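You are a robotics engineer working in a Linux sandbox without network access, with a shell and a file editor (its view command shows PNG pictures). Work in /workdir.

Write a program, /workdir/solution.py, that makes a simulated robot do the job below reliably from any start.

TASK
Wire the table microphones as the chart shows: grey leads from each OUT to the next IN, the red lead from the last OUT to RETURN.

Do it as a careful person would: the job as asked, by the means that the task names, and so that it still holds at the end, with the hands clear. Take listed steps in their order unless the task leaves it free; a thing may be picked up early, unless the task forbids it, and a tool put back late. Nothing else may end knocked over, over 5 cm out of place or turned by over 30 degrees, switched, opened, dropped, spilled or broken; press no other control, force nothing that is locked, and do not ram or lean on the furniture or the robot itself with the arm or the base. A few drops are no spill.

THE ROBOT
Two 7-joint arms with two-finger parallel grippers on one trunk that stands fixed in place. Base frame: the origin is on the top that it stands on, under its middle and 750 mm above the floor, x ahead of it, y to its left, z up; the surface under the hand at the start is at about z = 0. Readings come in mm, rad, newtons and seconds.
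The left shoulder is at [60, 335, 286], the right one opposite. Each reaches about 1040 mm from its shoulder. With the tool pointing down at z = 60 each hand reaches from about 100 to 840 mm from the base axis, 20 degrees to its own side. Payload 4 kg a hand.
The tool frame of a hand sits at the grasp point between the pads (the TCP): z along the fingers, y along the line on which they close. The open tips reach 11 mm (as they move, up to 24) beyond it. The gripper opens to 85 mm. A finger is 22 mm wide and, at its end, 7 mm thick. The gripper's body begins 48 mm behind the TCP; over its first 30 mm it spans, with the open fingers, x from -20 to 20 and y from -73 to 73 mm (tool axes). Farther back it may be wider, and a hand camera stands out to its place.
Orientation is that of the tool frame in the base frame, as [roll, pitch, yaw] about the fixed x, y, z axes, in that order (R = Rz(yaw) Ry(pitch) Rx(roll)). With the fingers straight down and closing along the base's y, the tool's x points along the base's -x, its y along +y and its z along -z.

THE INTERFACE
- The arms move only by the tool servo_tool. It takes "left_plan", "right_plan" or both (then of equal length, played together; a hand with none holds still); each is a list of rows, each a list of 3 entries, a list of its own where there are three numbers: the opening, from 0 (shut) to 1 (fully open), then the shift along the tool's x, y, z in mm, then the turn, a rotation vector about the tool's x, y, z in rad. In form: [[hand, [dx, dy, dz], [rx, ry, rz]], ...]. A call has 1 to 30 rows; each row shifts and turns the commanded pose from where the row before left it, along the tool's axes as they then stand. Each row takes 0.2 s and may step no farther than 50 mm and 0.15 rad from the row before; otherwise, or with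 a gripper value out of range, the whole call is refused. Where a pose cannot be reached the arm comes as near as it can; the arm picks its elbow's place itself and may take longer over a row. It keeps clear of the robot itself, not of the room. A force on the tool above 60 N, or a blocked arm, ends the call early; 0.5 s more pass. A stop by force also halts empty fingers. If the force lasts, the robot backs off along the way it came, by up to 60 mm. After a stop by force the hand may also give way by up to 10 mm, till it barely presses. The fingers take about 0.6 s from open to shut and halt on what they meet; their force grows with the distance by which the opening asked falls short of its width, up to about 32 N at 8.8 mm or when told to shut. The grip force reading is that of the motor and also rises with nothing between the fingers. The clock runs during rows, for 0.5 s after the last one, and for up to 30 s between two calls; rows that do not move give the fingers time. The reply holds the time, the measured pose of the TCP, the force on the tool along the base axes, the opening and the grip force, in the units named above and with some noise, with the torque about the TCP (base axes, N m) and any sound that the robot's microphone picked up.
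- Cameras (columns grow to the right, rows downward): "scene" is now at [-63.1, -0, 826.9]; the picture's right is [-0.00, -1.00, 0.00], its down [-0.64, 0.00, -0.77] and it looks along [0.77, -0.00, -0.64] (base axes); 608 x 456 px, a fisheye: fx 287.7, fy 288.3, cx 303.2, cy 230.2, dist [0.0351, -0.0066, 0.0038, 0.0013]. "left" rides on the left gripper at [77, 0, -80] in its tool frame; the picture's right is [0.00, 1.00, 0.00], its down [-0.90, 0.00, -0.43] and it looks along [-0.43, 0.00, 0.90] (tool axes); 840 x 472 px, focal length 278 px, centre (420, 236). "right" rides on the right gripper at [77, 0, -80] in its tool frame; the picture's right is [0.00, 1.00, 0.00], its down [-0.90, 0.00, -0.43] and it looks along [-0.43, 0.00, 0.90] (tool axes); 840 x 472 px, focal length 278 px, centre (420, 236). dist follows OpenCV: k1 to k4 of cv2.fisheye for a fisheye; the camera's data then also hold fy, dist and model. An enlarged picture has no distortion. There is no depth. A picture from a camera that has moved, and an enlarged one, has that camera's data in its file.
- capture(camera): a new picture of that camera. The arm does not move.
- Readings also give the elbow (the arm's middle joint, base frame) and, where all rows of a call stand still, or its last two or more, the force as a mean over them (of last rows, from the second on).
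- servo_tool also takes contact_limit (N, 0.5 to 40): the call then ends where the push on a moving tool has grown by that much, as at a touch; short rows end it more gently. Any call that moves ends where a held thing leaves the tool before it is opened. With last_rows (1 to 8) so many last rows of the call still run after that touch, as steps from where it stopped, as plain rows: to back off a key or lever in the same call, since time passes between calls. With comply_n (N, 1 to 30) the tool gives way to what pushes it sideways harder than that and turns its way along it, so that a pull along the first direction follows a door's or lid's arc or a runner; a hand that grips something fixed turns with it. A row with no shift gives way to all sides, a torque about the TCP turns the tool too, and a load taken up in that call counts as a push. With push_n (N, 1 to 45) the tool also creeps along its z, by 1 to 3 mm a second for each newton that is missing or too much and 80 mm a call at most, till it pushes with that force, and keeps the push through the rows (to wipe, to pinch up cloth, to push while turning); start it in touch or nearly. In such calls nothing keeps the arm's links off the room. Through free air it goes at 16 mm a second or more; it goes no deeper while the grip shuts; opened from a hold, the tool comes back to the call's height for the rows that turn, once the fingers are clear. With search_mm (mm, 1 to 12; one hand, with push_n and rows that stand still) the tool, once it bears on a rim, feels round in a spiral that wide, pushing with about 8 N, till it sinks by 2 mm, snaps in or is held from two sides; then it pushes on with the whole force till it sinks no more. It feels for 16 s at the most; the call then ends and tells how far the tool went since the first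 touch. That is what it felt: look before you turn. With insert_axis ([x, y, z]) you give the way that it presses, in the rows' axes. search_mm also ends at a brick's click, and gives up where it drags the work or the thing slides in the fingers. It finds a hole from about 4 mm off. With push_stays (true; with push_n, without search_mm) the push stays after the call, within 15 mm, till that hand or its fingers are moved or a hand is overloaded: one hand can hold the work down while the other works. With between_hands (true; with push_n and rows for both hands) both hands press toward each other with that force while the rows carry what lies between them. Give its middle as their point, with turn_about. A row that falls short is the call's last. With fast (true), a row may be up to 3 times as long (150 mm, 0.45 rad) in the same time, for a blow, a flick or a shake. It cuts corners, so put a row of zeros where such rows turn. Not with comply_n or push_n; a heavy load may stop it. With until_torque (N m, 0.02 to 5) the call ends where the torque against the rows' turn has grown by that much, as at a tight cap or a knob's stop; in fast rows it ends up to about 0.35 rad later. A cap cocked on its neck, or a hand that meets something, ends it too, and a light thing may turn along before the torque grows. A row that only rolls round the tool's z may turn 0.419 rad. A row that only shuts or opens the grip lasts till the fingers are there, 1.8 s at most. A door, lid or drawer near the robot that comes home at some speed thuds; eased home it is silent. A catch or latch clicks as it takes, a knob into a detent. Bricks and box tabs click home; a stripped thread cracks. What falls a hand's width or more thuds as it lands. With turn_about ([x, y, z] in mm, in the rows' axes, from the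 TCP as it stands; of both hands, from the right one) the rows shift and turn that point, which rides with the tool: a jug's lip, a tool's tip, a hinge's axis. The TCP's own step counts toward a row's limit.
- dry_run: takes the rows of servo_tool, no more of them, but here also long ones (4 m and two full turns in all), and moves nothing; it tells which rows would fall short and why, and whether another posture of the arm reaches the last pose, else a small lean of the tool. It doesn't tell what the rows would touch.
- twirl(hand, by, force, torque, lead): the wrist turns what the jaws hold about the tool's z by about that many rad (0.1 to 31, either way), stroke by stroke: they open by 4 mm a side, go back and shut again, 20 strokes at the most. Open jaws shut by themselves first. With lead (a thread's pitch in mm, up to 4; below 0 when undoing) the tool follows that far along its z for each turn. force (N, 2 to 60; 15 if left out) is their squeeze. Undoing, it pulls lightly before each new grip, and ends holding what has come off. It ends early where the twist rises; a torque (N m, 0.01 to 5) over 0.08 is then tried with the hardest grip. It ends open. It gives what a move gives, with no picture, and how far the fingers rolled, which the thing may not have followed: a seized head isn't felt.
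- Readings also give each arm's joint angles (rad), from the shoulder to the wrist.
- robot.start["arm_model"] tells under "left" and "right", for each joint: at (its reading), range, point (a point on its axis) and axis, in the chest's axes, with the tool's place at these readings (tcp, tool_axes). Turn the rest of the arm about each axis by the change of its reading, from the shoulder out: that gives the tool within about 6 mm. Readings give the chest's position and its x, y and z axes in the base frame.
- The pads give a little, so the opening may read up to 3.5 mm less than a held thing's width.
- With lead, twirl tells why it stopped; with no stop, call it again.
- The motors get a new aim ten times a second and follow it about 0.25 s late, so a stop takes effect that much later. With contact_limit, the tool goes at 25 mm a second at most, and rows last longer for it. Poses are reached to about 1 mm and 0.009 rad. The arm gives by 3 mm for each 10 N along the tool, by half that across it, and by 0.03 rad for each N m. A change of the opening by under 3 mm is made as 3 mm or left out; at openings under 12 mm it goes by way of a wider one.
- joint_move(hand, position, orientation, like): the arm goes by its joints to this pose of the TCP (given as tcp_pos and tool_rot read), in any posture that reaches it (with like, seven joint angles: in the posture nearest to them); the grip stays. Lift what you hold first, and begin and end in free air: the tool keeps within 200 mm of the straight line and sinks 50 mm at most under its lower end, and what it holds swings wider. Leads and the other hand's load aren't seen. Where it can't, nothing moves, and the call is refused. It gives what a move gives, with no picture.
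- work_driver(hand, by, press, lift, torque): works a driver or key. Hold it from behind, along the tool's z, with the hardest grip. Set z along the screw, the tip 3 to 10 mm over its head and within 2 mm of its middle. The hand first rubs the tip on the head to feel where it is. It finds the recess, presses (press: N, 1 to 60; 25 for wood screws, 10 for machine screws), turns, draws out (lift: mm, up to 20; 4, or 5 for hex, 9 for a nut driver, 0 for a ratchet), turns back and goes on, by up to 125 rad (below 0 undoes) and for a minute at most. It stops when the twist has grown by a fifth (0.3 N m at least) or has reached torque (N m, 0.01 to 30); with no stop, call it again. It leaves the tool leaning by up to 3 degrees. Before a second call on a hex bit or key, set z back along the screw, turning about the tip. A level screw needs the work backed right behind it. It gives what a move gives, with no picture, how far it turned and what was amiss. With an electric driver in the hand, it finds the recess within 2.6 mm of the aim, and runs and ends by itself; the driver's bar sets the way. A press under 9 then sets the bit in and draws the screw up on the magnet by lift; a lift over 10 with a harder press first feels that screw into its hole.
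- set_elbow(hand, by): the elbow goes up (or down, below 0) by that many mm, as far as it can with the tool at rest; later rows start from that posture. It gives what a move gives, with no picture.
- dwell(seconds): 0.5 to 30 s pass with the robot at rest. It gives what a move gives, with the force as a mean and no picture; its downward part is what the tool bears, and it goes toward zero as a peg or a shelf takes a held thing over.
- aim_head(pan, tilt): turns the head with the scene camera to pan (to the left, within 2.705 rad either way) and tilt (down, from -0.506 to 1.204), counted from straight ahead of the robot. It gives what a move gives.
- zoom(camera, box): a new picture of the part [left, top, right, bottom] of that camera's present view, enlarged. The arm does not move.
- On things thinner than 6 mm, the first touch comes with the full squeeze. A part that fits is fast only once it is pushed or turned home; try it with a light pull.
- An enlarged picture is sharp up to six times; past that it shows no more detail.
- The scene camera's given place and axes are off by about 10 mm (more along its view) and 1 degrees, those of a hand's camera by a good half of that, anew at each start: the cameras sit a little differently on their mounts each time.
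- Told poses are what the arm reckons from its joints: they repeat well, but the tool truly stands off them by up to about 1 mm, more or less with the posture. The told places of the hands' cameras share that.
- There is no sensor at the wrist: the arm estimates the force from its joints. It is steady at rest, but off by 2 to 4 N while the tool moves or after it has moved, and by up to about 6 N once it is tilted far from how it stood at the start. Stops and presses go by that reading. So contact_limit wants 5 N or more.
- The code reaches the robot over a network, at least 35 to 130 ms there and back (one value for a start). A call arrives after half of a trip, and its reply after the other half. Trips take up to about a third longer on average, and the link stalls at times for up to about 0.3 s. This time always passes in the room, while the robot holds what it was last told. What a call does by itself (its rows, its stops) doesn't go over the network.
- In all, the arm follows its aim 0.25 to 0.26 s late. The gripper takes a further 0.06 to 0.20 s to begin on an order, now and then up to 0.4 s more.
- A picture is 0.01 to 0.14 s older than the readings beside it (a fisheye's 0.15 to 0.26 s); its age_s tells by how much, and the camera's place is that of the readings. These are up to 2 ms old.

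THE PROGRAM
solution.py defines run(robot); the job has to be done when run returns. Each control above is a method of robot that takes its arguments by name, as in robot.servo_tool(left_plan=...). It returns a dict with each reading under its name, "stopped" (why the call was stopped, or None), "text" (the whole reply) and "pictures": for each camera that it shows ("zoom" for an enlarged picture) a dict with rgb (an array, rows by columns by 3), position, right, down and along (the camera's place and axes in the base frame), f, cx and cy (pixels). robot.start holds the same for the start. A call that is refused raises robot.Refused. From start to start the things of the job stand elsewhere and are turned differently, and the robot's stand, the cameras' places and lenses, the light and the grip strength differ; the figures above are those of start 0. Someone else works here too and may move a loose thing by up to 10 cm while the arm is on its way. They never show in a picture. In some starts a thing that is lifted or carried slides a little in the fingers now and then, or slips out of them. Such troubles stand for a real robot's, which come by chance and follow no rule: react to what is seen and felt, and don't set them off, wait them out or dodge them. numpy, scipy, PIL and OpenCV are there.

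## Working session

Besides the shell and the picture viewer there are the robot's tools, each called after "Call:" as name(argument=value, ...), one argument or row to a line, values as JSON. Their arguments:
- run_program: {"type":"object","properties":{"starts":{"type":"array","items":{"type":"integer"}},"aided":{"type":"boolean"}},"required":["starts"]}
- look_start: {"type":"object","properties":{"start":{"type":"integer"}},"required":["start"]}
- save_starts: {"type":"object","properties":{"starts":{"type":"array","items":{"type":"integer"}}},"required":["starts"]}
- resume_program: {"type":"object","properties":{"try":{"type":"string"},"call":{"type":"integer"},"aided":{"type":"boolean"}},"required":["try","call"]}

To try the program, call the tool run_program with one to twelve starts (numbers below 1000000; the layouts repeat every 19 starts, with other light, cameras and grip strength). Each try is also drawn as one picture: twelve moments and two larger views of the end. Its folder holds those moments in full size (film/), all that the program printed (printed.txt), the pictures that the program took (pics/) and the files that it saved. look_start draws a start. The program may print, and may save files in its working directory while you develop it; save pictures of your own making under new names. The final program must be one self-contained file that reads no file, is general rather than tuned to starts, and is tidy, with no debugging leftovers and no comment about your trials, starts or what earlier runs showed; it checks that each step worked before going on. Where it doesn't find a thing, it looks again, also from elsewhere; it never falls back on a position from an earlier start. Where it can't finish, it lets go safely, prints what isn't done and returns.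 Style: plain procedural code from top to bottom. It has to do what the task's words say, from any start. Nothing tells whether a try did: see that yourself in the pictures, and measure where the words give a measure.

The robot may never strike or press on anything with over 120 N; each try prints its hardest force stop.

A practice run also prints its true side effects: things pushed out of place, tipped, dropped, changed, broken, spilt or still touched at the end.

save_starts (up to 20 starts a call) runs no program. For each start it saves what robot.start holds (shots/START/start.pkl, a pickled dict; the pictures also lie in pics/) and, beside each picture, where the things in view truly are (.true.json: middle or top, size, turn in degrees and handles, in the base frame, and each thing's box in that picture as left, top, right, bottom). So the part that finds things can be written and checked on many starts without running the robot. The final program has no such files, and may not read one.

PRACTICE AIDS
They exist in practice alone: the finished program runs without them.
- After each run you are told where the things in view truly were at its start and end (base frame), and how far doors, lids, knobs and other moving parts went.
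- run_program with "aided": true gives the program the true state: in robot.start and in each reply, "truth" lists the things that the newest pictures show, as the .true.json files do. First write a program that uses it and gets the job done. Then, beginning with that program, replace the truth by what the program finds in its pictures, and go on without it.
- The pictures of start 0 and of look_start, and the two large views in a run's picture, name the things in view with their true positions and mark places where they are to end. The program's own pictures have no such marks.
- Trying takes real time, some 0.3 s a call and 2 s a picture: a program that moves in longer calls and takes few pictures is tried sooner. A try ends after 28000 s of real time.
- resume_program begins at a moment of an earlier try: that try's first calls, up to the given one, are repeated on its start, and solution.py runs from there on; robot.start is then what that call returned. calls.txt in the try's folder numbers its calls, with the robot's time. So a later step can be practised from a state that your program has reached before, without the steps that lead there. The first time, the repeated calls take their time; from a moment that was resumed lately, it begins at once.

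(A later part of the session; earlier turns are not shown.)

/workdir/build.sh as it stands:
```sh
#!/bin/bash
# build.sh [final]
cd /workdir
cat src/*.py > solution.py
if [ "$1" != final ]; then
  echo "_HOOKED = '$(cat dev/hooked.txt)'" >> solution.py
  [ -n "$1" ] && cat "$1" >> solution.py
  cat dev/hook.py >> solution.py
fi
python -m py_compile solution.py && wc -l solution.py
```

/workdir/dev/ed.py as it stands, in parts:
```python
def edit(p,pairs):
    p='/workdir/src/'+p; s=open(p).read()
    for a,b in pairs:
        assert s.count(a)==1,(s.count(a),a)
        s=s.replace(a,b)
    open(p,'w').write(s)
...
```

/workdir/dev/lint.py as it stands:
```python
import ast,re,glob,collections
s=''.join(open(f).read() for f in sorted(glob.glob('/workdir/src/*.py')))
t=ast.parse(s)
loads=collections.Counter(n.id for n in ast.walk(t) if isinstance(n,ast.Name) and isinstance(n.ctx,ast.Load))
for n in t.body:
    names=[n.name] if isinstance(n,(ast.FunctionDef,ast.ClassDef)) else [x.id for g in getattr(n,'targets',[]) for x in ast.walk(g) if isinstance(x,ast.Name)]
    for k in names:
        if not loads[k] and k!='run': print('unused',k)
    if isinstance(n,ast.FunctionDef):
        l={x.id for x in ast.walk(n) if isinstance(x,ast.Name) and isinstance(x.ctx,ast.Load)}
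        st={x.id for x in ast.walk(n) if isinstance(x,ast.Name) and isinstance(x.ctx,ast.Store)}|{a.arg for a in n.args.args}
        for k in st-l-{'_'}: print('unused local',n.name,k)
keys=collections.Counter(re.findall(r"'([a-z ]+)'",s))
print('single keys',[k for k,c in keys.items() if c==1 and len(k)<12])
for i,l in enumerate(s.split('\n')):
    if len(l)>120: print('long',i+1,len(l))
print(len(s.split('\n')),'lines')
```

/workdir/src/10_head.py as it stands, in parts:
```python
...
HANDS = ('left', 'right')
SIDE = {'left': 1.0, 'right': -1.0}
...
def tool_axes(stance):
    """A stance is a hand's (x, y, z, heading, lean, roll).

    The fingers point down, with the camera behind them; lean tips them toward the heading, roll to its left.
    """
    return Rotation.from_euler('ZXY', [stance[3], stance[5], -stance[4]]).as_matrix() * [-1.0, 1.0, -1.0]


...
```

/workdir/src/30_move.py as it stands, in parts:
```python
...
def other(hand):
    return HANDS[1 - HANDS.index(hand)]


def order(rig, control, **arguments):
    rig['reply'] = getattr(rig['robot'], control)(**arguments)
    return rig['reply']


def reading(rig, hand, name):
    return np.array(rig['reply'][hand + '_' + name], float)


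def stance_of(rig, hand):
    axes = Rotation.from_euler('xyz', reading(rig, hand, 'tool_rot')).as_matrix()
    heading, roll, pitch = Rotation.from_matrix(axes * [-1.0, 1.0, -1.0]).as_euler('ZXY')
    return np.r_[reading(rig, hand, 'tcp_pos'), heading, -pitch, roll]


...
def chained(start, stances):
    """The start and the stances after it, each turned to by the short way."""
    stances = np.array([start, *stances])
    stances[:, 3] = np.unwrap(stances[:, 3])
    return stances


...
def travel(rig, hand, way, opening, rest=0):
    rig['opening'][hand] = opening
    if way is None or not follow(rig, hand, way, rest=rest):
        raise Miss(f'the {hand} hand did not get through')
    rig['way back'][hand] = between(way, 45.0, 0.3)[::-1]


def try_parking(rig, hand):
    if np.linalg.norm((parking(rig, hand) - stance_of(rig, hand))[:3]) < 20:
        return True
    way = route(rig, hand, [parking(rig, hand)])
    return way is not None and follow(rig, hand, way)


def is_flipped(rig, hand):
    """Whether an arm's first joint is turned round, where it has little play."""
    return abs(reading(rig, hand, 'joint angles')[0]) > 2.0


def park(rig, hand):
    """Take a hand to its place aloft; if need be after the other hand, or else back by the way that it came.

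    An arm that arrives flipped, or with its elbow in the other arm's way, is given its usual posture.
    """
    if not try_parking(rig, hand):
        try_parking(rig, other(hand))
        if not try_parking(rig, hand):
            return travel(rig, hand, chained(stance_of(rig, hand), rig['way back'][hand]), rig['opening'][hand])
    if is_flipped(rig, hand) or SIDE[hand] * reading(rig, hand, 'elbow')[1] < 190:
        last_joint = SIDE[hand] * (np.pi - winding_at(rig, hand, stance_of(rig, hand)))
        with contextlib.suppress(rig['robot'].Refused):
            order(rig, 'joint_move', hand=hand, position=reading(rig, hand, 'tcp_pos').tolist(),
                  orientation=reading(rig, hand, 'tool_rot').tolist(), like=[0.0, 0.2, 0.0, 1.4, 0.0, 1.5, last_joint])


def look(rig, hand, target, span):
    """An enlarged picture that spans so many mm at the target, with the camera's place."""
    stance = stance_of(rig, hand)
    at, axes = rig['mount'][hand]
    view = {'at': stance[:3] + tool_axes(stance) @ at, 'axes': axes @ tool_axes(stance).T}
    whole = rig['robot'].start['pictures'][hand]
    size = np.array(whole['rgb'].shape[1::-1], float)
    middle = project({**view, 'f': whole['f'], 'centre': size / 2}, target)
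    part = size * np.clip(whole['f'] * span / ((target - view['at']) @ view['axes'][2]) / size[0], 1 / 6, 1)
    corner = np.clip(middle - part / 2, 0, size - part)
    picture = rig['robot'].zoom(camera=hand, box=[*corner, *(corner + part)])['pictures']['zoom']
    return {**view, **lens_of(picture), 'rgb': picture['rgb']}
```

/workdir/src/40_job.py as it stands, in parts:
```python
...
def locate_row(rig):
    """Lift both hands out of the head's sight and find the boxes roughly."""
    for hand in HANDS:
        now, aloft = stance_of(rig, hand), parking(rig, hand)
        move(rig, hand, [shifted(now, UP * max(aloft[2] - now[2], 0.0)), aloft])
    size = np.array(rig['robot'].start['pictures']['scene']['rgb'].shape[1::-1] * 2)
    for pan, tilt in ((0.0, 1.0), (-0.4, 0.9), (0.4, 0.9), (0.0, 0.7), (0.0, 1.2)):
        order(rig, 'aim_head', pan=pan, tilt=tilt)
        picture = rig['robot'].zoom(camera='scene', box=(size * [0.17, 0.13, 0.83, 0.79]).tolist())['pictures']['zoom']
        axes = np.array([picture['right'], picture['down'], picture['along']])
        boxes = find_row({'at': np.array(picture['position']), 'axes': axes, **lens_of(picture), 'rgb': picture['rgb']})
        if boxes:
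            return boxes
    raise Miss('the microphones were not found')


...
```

```bash
cd /workdir && grep -n "joint_move" runs/041_start106/calls.txt | head; sed -n 1,40p runs/041_start106/log.txt | cut -c1-260
```

```text
> clear_away
STATE at call 246
> serve (MIC 3,OUT) 1 0
  > route right ([430 -260 440 2.66 0 0])
    #247 dry 4 every row is in reach
  < route ([366.8 181.5 105.3 0 0.22 -0.01],[366.8 136.5 125.3 -0.03 0.22 -0.01],[430 -260 440 -3.62 0 0])
  #248 R 30 [430 -260.6 440.5] F [-2 1 -0] w [26.9] el [203 -98 607] q [1.07 -2.99]  
  #249 joint_move REFUSED it found no way there; nothing moved
  > route left ([243.8 -229.5 332.4 0 0.15 0])
    #250 dry 2 left hand would fall short: row 2 (row 2: the arm would meet the other arm; short by 221.0 mm and 1.361 rad; no clear posture reaches the last pose from here)
    #251 dry 3 left hand would fall short: row 2, 3 (row 2: the arm would meet the other arm; short by 62.0 mm and 0.628 rad; no clear posture reaches the last pose from here)
    #252 dry 3 left hand would fall short: row 3 (row 3: the arm would meet the other arm; short by 220.0 mm and 1.466 rad; no clear posture reaches the last pose from here)
  > route left ([430 260 440 3.27 0 0])
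    #253 dry 1 every row is in reach
  < route ([445.3 186.2 105.5 -3.13 0.2 0],[430 260 440 -3.01 0 0])
  #254 L 8 [429.5 260.1 440.2] F [0 0 1] w [0] el [124 326 702] q [0.15 -0.32]  
  > route left ([243.7 -180.6 332.4 0 0.15 0])
    #255 dry 3 left hand would fall short: row 2, 3 (row 2: the arm would meet the other arm; short by 23.0 mm and 0.157 rad; no clear posture reaches the last pose from here)
    #256 dry 3 left hand would fall short: row 2, 3 (row 2: the arm would meet the other arm; short by 71.0 mm and 0.593 rad; no clear posture reaches the last pose from here)
    #257 dry 3 left hand would fall short: row 2, 3 (row 2: the arm would meet the other arm; short by 143.0 mm and 1.047 rad; no clear posture reaches the last pose from here)
  > route left ([243.6 -107.2 332.4 0 0.15 0])
    #258 dry 3 left hand would fall short: row 3 (row 3: the arm would meet the other arm; short by 125.0 mm and 0.96 rad; no clear posture reaches the last pose from here; it does with the tool turned by [-0.524, 0
    #259 dry 3 left hand would fall short: row 3 (row 3: the arm would meet the other arm; short by 122.0 mm and 0.227 rad; no clear posture reaches the last pose from here; it does with the tool turned by [-0.524, 
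    #260 dry 3 left hand would fall short: row 2, 3 (row 2: the arm would meet the other arm; short by 63.0 mm and 0.559 rad; no clear posture reaches the last pose from here; it does with the tool turned by [-0.524
  > route left ([243.4 -9.39 332.4 0 0.15 0])
    #261 dry 3 left hand would fall short: row 3 (row 3: the arm would meet the other arm; short by 13.0 mm and 0.122 rad; no clear posture reaches the last pose from here; it does with the tool turned by [-0.262, 0
    #262 dry 3 left hand would fall short: row 3 (row 3: the arm would meet the other arm; short by 22.0 mm and 0.052 rad; no clear posture reaches the last pose from here; it does with the tool turned by [-0.262, 0
    #263 dry 3 left hand would fall short: row 3 (row 3: the arm would meet the other arm; short by 14.0 mm and 0.035 rad; no clear posture reaches the last pose from here; it does with the tool turned by [-0.262, 0
< serve MISS the left hand did not get through
> clear_away
STATE at call 263
> serve (MIC 3,OUT) 2 1
  #264 joint_move REFUSED it found no way there; nothing moved
  > route left ([243.6 -139.5 332.4 0 0.15 0])
    #265 dry 3 left hand would fall short: row 3 (row 3: the arm would meet the other arm; short by 152.0 mm and 1.1 rad; no clear posture reaches the last pose from here; it does with the tool turned by [-0.524, 0.
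    #266 dry 3 left hand would fall short: row 2, 3 (row 2: the arm would meet the other arm; short by 34.0 mm and 0.314 rad; no clear posture reaches the last pose from here; it does with the tool turned by [-0.524
    #267 dry 3 left hand would fall short: row 2, 3 (row 2: the arm would meet the other arm; short by 92.0 mm and 0.75 rad; no clear posture reaches the last pose from here; it does with the tool turned by [-0.524,
  > route left ([243.6 -99.62 332.4 0 0.15 0])
    #268 dry 3 left hand would fall short: row 3 (row 3: the arm would meet the other arm; short by 119.0 mm and 0.925 rad; no clear posture reaches the last pose from here; it does with the tool turned by [-0.524, 
    #269 dry 3 left hand would fall short: row 3 (row 3: the arm would meet the other arm; short by 115.0 mm and 0.192 rad; no clear posture reaches the last pose from here; it does with the tool turned by [-0.524, 
```

```bash
cd /workdir && cat > solution.py <<'E'
import numpy as np
def run(robot):
    def show(t, r):
        print(t, np.round(r['right_joint angles'],2), np.round(r['right_elbow']), np.round(r['right_tcp_pos']), np.round(r['right_tool_rot'],2), r.get('stopped'))
    r = robot.start
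    show('start', r)
    print([np.round(x,2).tolist() for x in r['arm_model']['right']['range']] if 'arm_model' in r else list(r))
    for by in (60, 100, 100):
        try:
            r = robot.set_elbow(hand='right', by=by); show('elbow', r); print(r['text'][:150])
        except robot.Refused as e: print('refused', e)
E
```

```text
(no output)
```

Call:
resume_program(
  try="040_start106",
  call=245,
)

```text
start 106: the program ran to its end; ended at 422 s after 3 calls; force stops 0; side effects: none; picture: runs/042_start106/film.png
truly, at the start (base frame, mm): short grey lead middle [217.0, 106.0, 4.0]; grey plug middle [279.0, 166.0, 7.0], turned -82.0 degrees; grey plug middle [309.0, 56.0, 7.0], turned -97.0 degrees; short grey lead middle [247.0, -37.0, 5.0]; grey plug middle [324.0, 10.0, 7.0], turned -89.0 degrees; grey plug middle [325.0, -84.0, 7.0], turned -91.0 degrees; short grey lead middle [237.0, -161.0, 6.0]; grey plug middle [324.0, -132.0, 7.0], turned -99.0 degrees; grey plug middle [303.0, -218.0, 7.0], turned -99.0 degrees; long red lead middle [265.0, 30.0, 2.0]; red plug middle [416.0, 332.0, 7.0], turned -95.0 degrees; red plug middle [363.0, -295.0, 7.0], turned -95.0 degrees; green table microphone middle [483.0, -122.0, 126.0], turned -94.0 degrees; blue table microphone middle [492.0, -297.0, 126.0], turned -93.0 degrees; control unit middle [462.0, 221.0, 39.0], turned -90.0 degrees; yellow table microphone middle [496.0, 30.0, 126.0], turned -90.0 degrees
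truly, at the end (base frame, mm): short grey lead middle [321.0, 119.0, 22.0]; grey plug middle [386.0, 181.0, 30.0], turned -90.0 degrees; grey plug middle [409.0, 64.0, 30.0], turned -90.0 degrees; short grey lead middle [327.0, -36.0, 20.0]; grey plug middle [408.0, -2.0, 30.0], turned -92.0 degrees; grey plug middle [399.0, -81.0, 30.0], turned -95.0 degrees; short grey lead middle [321.0, -200.0, 22.0]; grey plug middle [391.0, -146.0, 30.0], turned -96.0 degrees; grey plug middle [402.0, -261.0, 30.0], turned -93.0 degrees; long red lead middle [265.0, 29.0, 2.0]; red plug middle [416.0, 332.0, 7.0], turned -95.0 degrees; red plug middle [363.0, -295.0, 7.0], turned -95.0 degrees; control unit middle [462.0, 221.0, 39.0], turned -90.0 degrees; yellow table microphone middle [503.0, 28.0, 126.0], turned -92.0 degrees; black knob middle [410.0, 375.0, 13.0], turned 90.0 degrees; black knob middle [410.0, 435.0, 13.0], turned 90.0 degrees
start [ 1.08  0.69  2.    1.29  2.43 -2.06 -2.99] [202. -97. 607.] [ 430. -261.  440.] [-3.14  0.   -0.48] None
[[-3.05, 3.05], [-2.2, 2.2], [-3.05, 3.05], [0.03, 2.53], [-3.05, 3.05], [-2.04, 2.04], [-3.05, 3.05]]
elbow [ 1.1   0.65  1.94  1.29  2.47 -2.02 -3.03] [ 190. -106.  618.] [ 430. -261.  440.] [-3.14  0.   -0.48] None
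time_s: 420.2
left_tcp_pos: [445.3, 186.2, 105.5]
left_tool_rot: [3.138, 0.197, 0.009]
left_contact_force: [-1.3, -1.4, 1.5]
left_ft_torque: [0.05, -0
elbow [ 1.1   0.65  1.94  1.29  2.47 -2.02 -3.03] [ 190. -106.  617.] [ 430. -261.  440.] [-3.14  0.   -0.48] None
time_s: 421.2
left_tcp_pos: [445.3, 186.2, 105.5]
left_tool_rot: [3.138, 0.197, 0.009]
left_contact_force: [-1.1, -1.5, 1.5]
left_ft_torque: [0.06, -0
elbow [ 1.1   0.65  1.94  1.29  2.47 -2.02 -3.03] [ 190. -106.  618.] [ 430. -261.  440.] [-3.14  0.   -0.48] None
time_s: 422.1
left_tcp_pos: [445.3, 186.2, 105.5]
left_tool_rot: [3.138, 0.197, 0.009]
left_contact_force: [-1.2, -1.5, 1.4]
left_ft_torque: [0.05, -0
```

View /workdir/runs/042_start106/film.png

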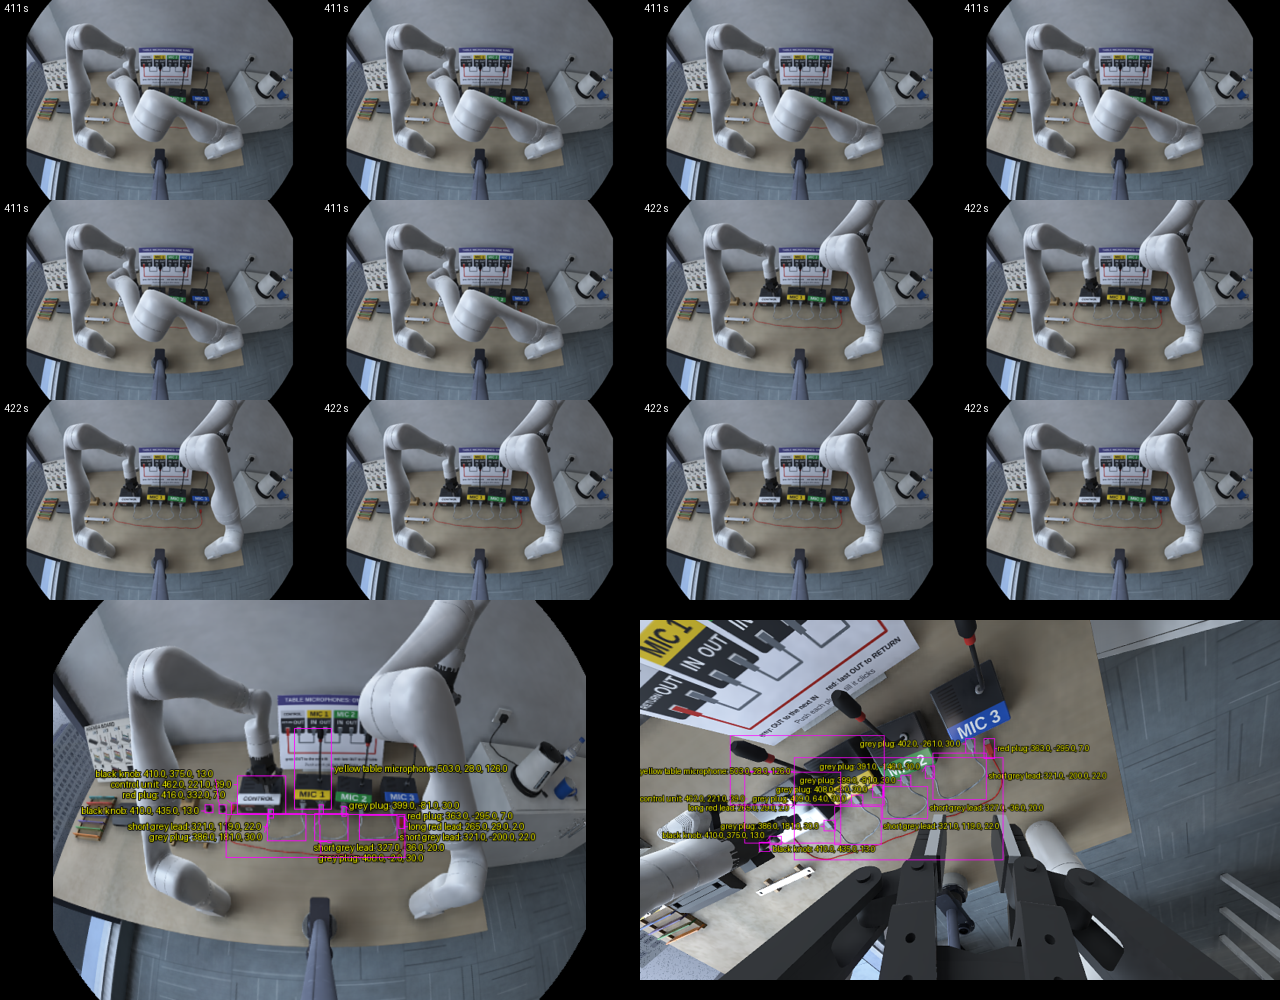

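```bash
cd /workdir && python - <<'E'
exec(open('dev/ed.py').read())
s=open('src/30_move.py').read()
a=s.index('def is_flipped('); b=s.index('def look(')
new='''def park(rig, hand):
    """Take a hand to its place aloft; if need be after the other hand, or else back by the way that it came."""
    if not try_parking(rig, hand):
        try_parking(rig, other(hand))
        if not try_parking(rig, hand):
            travel(rig, hand, chained(stance_of(rig, hand), rig['way back'][hand]), rig['opening'][hand])


def unflip(rig, hand):
    """Give an arm its usual posture if its first joint is turned round or its wrist is bent over the wrong way.

    The wrist can only come back through its straight position, so the hand is then stretched out ahead.
    """
    joints = reading(rig, hand, 'joint angles')
    if abs(joints[0]) > 2.0 or joints[5] < -0.3:
        for each in HANDS:
            park(rig, each)
        stance, joints = stance_of(rig, hand), reading(rig, hand, 'joint angles')
        if joints[5] < 0:
            stance, joints[5:] = np.array([550, SIDE[hand] * 140, 500, np.pi - SIDE[hand] * 0.38, -1.0, 0]), (0.4, 0.0)
        with contextlib.suppress(rig['robot'].Refused):
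            order(rig, 'joint_move', hand=hand, position=stance[:3].tolist(), like=[0, 0.2, 0, 1.4, 0, *joints[5:]],
                  orientation=Rotation.from_matrix(tool_axes(stance)).as_euler('xyz').tolist())
        park(rig, hand)


'''
open('src/30_move.py','w').write(s[:a]+new+s[b:])
edit('40_job.py',[('''            for hand in HANDS:
                if is_flipped(rig, hand):
                    park(rig, hand)
''','''            for hand in HANDS:
                unflip(rig, hand)
''')])
E
grep -n "def tool_axes" -A12 src/10_head.py; ./build.sh dev/resume.py
```

```text
117:def tool_axes(stance):
118-    """A stance is a hand's (x, y, z, heading, lean, roll).
119-
120-    The fingers point down, with the camera behind them; lean tips them toward the heading, roll to its left.
121-    """
122-    return Rotation.from_euler('ZXY', [stance[3], stance[5], -stance[4]]).as_matrix() * [-1.0, 1.0, -1.0]
123-
124-
125-def stance_with(tool_point, place, heading, lean=0.0, roll=0.0):
126-    """The stance that brings a point of the tool frame to a place."""
127-    stance = np.r_[place, heading, lean, roll]
128-    stance[:3] -= tool_axes(stance) @ tool_point
129-    return stance
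1495 solution.py
```

Call:
resume_program(
  try="040_start106",
  call=243,
)

```text
start 106: the program ran to its end; ended at 615 s after 105 calls; force stops 0; side effects: none; picture: runs/043_start106/film.png
truly, at the start (base frame, mm): short grey lead middle [217.0, 106.0, 4.0]; grey plug middle [279.0, 166.0, 7.0], turned -82.0 degrees; grey plug middle [309.0, 56.0, 7.0], turned -97.0 degrees; short grey lead middle [247.0, -37.0, 5.0]; grey plug middle [324.0, 10.0, 7.0], turned -89.0 degrees; grey plug middle [325.0, -84.0, 7.0], turned -91.0 degrees; short grey lead middle [237.0, -161.0, 6.0]; grey plug middle [324.0, -132.0, 7.0], turned -99.0 degrees; grey plug middle [303.0, -218.0, 7.0], turned -99.0 degrees; long red lead middle [265.0, 30.0, 2.0]; red plug middle [416.0, 332.0, 7.0], turned -95.0 degrees; red plug middle [363.0, -295.0, 7.0], turned -95.0 degrees; green table microphone middle [483.0, -122.0, 126.0], turned -94.0 degrees; blue table microphone middle [492.0, -297.0, 126.0], turned -93.0 degrees; control unit middle [462.0, 221.0, 39.0], turned -90.0 degrees; yellow table microphone middle [496.0, 30.0, 126.0], turned -90.0 degrees
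truly, at the end (base frame, mm): short grey lead middle [321.0, 119.0, 22.0]; grey plug middle [386.0, 181.0, 30.0], turned -89.0 degrees; grey plug middle [409.0, 64.0, 30.0], turned -90.0 degrees; short grey lead middle [327.0, -36.0, 20.0]; grey plug middle [408.0, -2.0, 30.0], turned -92.0 degrees; grey plug middle [399.0, -81.0, 30.0], turned -95.0 degrees; short grey lead middle [322.0, -203.0, 21.0]; grey plug middle [391.0, -146.0, 30.0], turned -96.0 degrees; grey plug middle [404.0, -264.0, 30.0], turned -92.0 degrees; long red lead middle [274.0, -17.0, 7.0]; red plug middle [385.0, 261.0, 30.0], turned -90.0 degrees; red plug middle [403.0, -330.0, 30.0], turned -92.0 degrees; blue table microphone middle [498.0, -299.0, 126.0], turned -91.0 degrees; control unit middle [462.0, 221.0, 39.0], turned -90.0 degrees; grooved post middle [430.0, 515.0, 114.0], turned 90.0 degrees; green table microphone middle [489.0, -124.0, 126.0], turned -97.0 degrees
All eight plugs are in.
real 145 cpu 16
```

```bash
cd /workdir && sed -n 1,22p runs/043_start106/log.txt | cut -c1-170; python dev/ps2.py 043_start106 | cut -c1-200
```

```text
> clear_away
> route left ([430 260 440 3.27 0 0])
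  #247 dry 1 every row is in reach
< route ([445.3 186.2 105.5 -3.13 0.2 0],[430 260 440 -3.01 0 0])
#248 L 8 [428.9 260.2 440.6] F [-2 -1 2] w [0] el [123 326 702] q [0.15 -0.31]  
> route right ([430 -260 440 2.66 0 0])
  #249 dry 3 every row is in reach
< route ([366.7 181.5 105.3 0 0.22 -0.01],[430 -260 440 -3.62 0 0])
#250 R 28 [429.6 -260.5 440.3] F [0 -0 1] w [26.9] el [197 -99 610] q [1.09 -3]  
#251 R 0 hand=right position=[550.0, -140.0, 500.0] like=[0, 0.2, 0, 1.4, 0, np.float64(0.4), np.float64(0.0)] orientation=[3.141592653589793, -0.9999999999999998, 0.3799
> route right ([430 -260 440 3.55 0 0])
  #252 dry 1 every row is in reach
< route ([550.2 -139.8 500 -2.76 -1 -0],[430 -260 440 -2.73 0 0])
#253 R 8 [429.5 -259.5 441.3] F [-2 -1 0] w [26.9] el [129 -341 701] q [-0.07 0.17]  
STATE at call 253
> serve (MIC 3,OUT) 1 0
  > route left ([243.8 -229.5 332.4 0 0.15 0])
    #254 dry 3 every row is in reach
  < route ([429.3 260.1 440 -3.01 -0 0],[243.8 -229.5 332.4 -6.28 0.15 0])
  #255 L 27 [242.6 -228.9 332.4] F [-0 -0 2] w [85] el [204 82 594] q [1.07 1.58]  
  look 0 survey call 256
  > route left ([430 260 440 1.36 0 0])
== 043_start106
R (3,OUT) 0.1 2.12 | p12,-0.2,-0.9 F-2 | p17,-0.6,-0.5 F-1 | P23,-2.5,0.1 F-1 snap 
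L (C,RETURN) 0.1 4.52 | p13,1.0,0.1 F-6 | p19,1.2,0.6 F-4 snap 
```

```bash
cd /workdir && ./build.sh && python dev/lint.py | head
```

```text
1493 solution.py
unused local reachable plan
single keys ['cx', 'cy', 'stopped', 'point', 'down', 'along', 'position', 'snap', 'heard', ' ']
1405 lines
```

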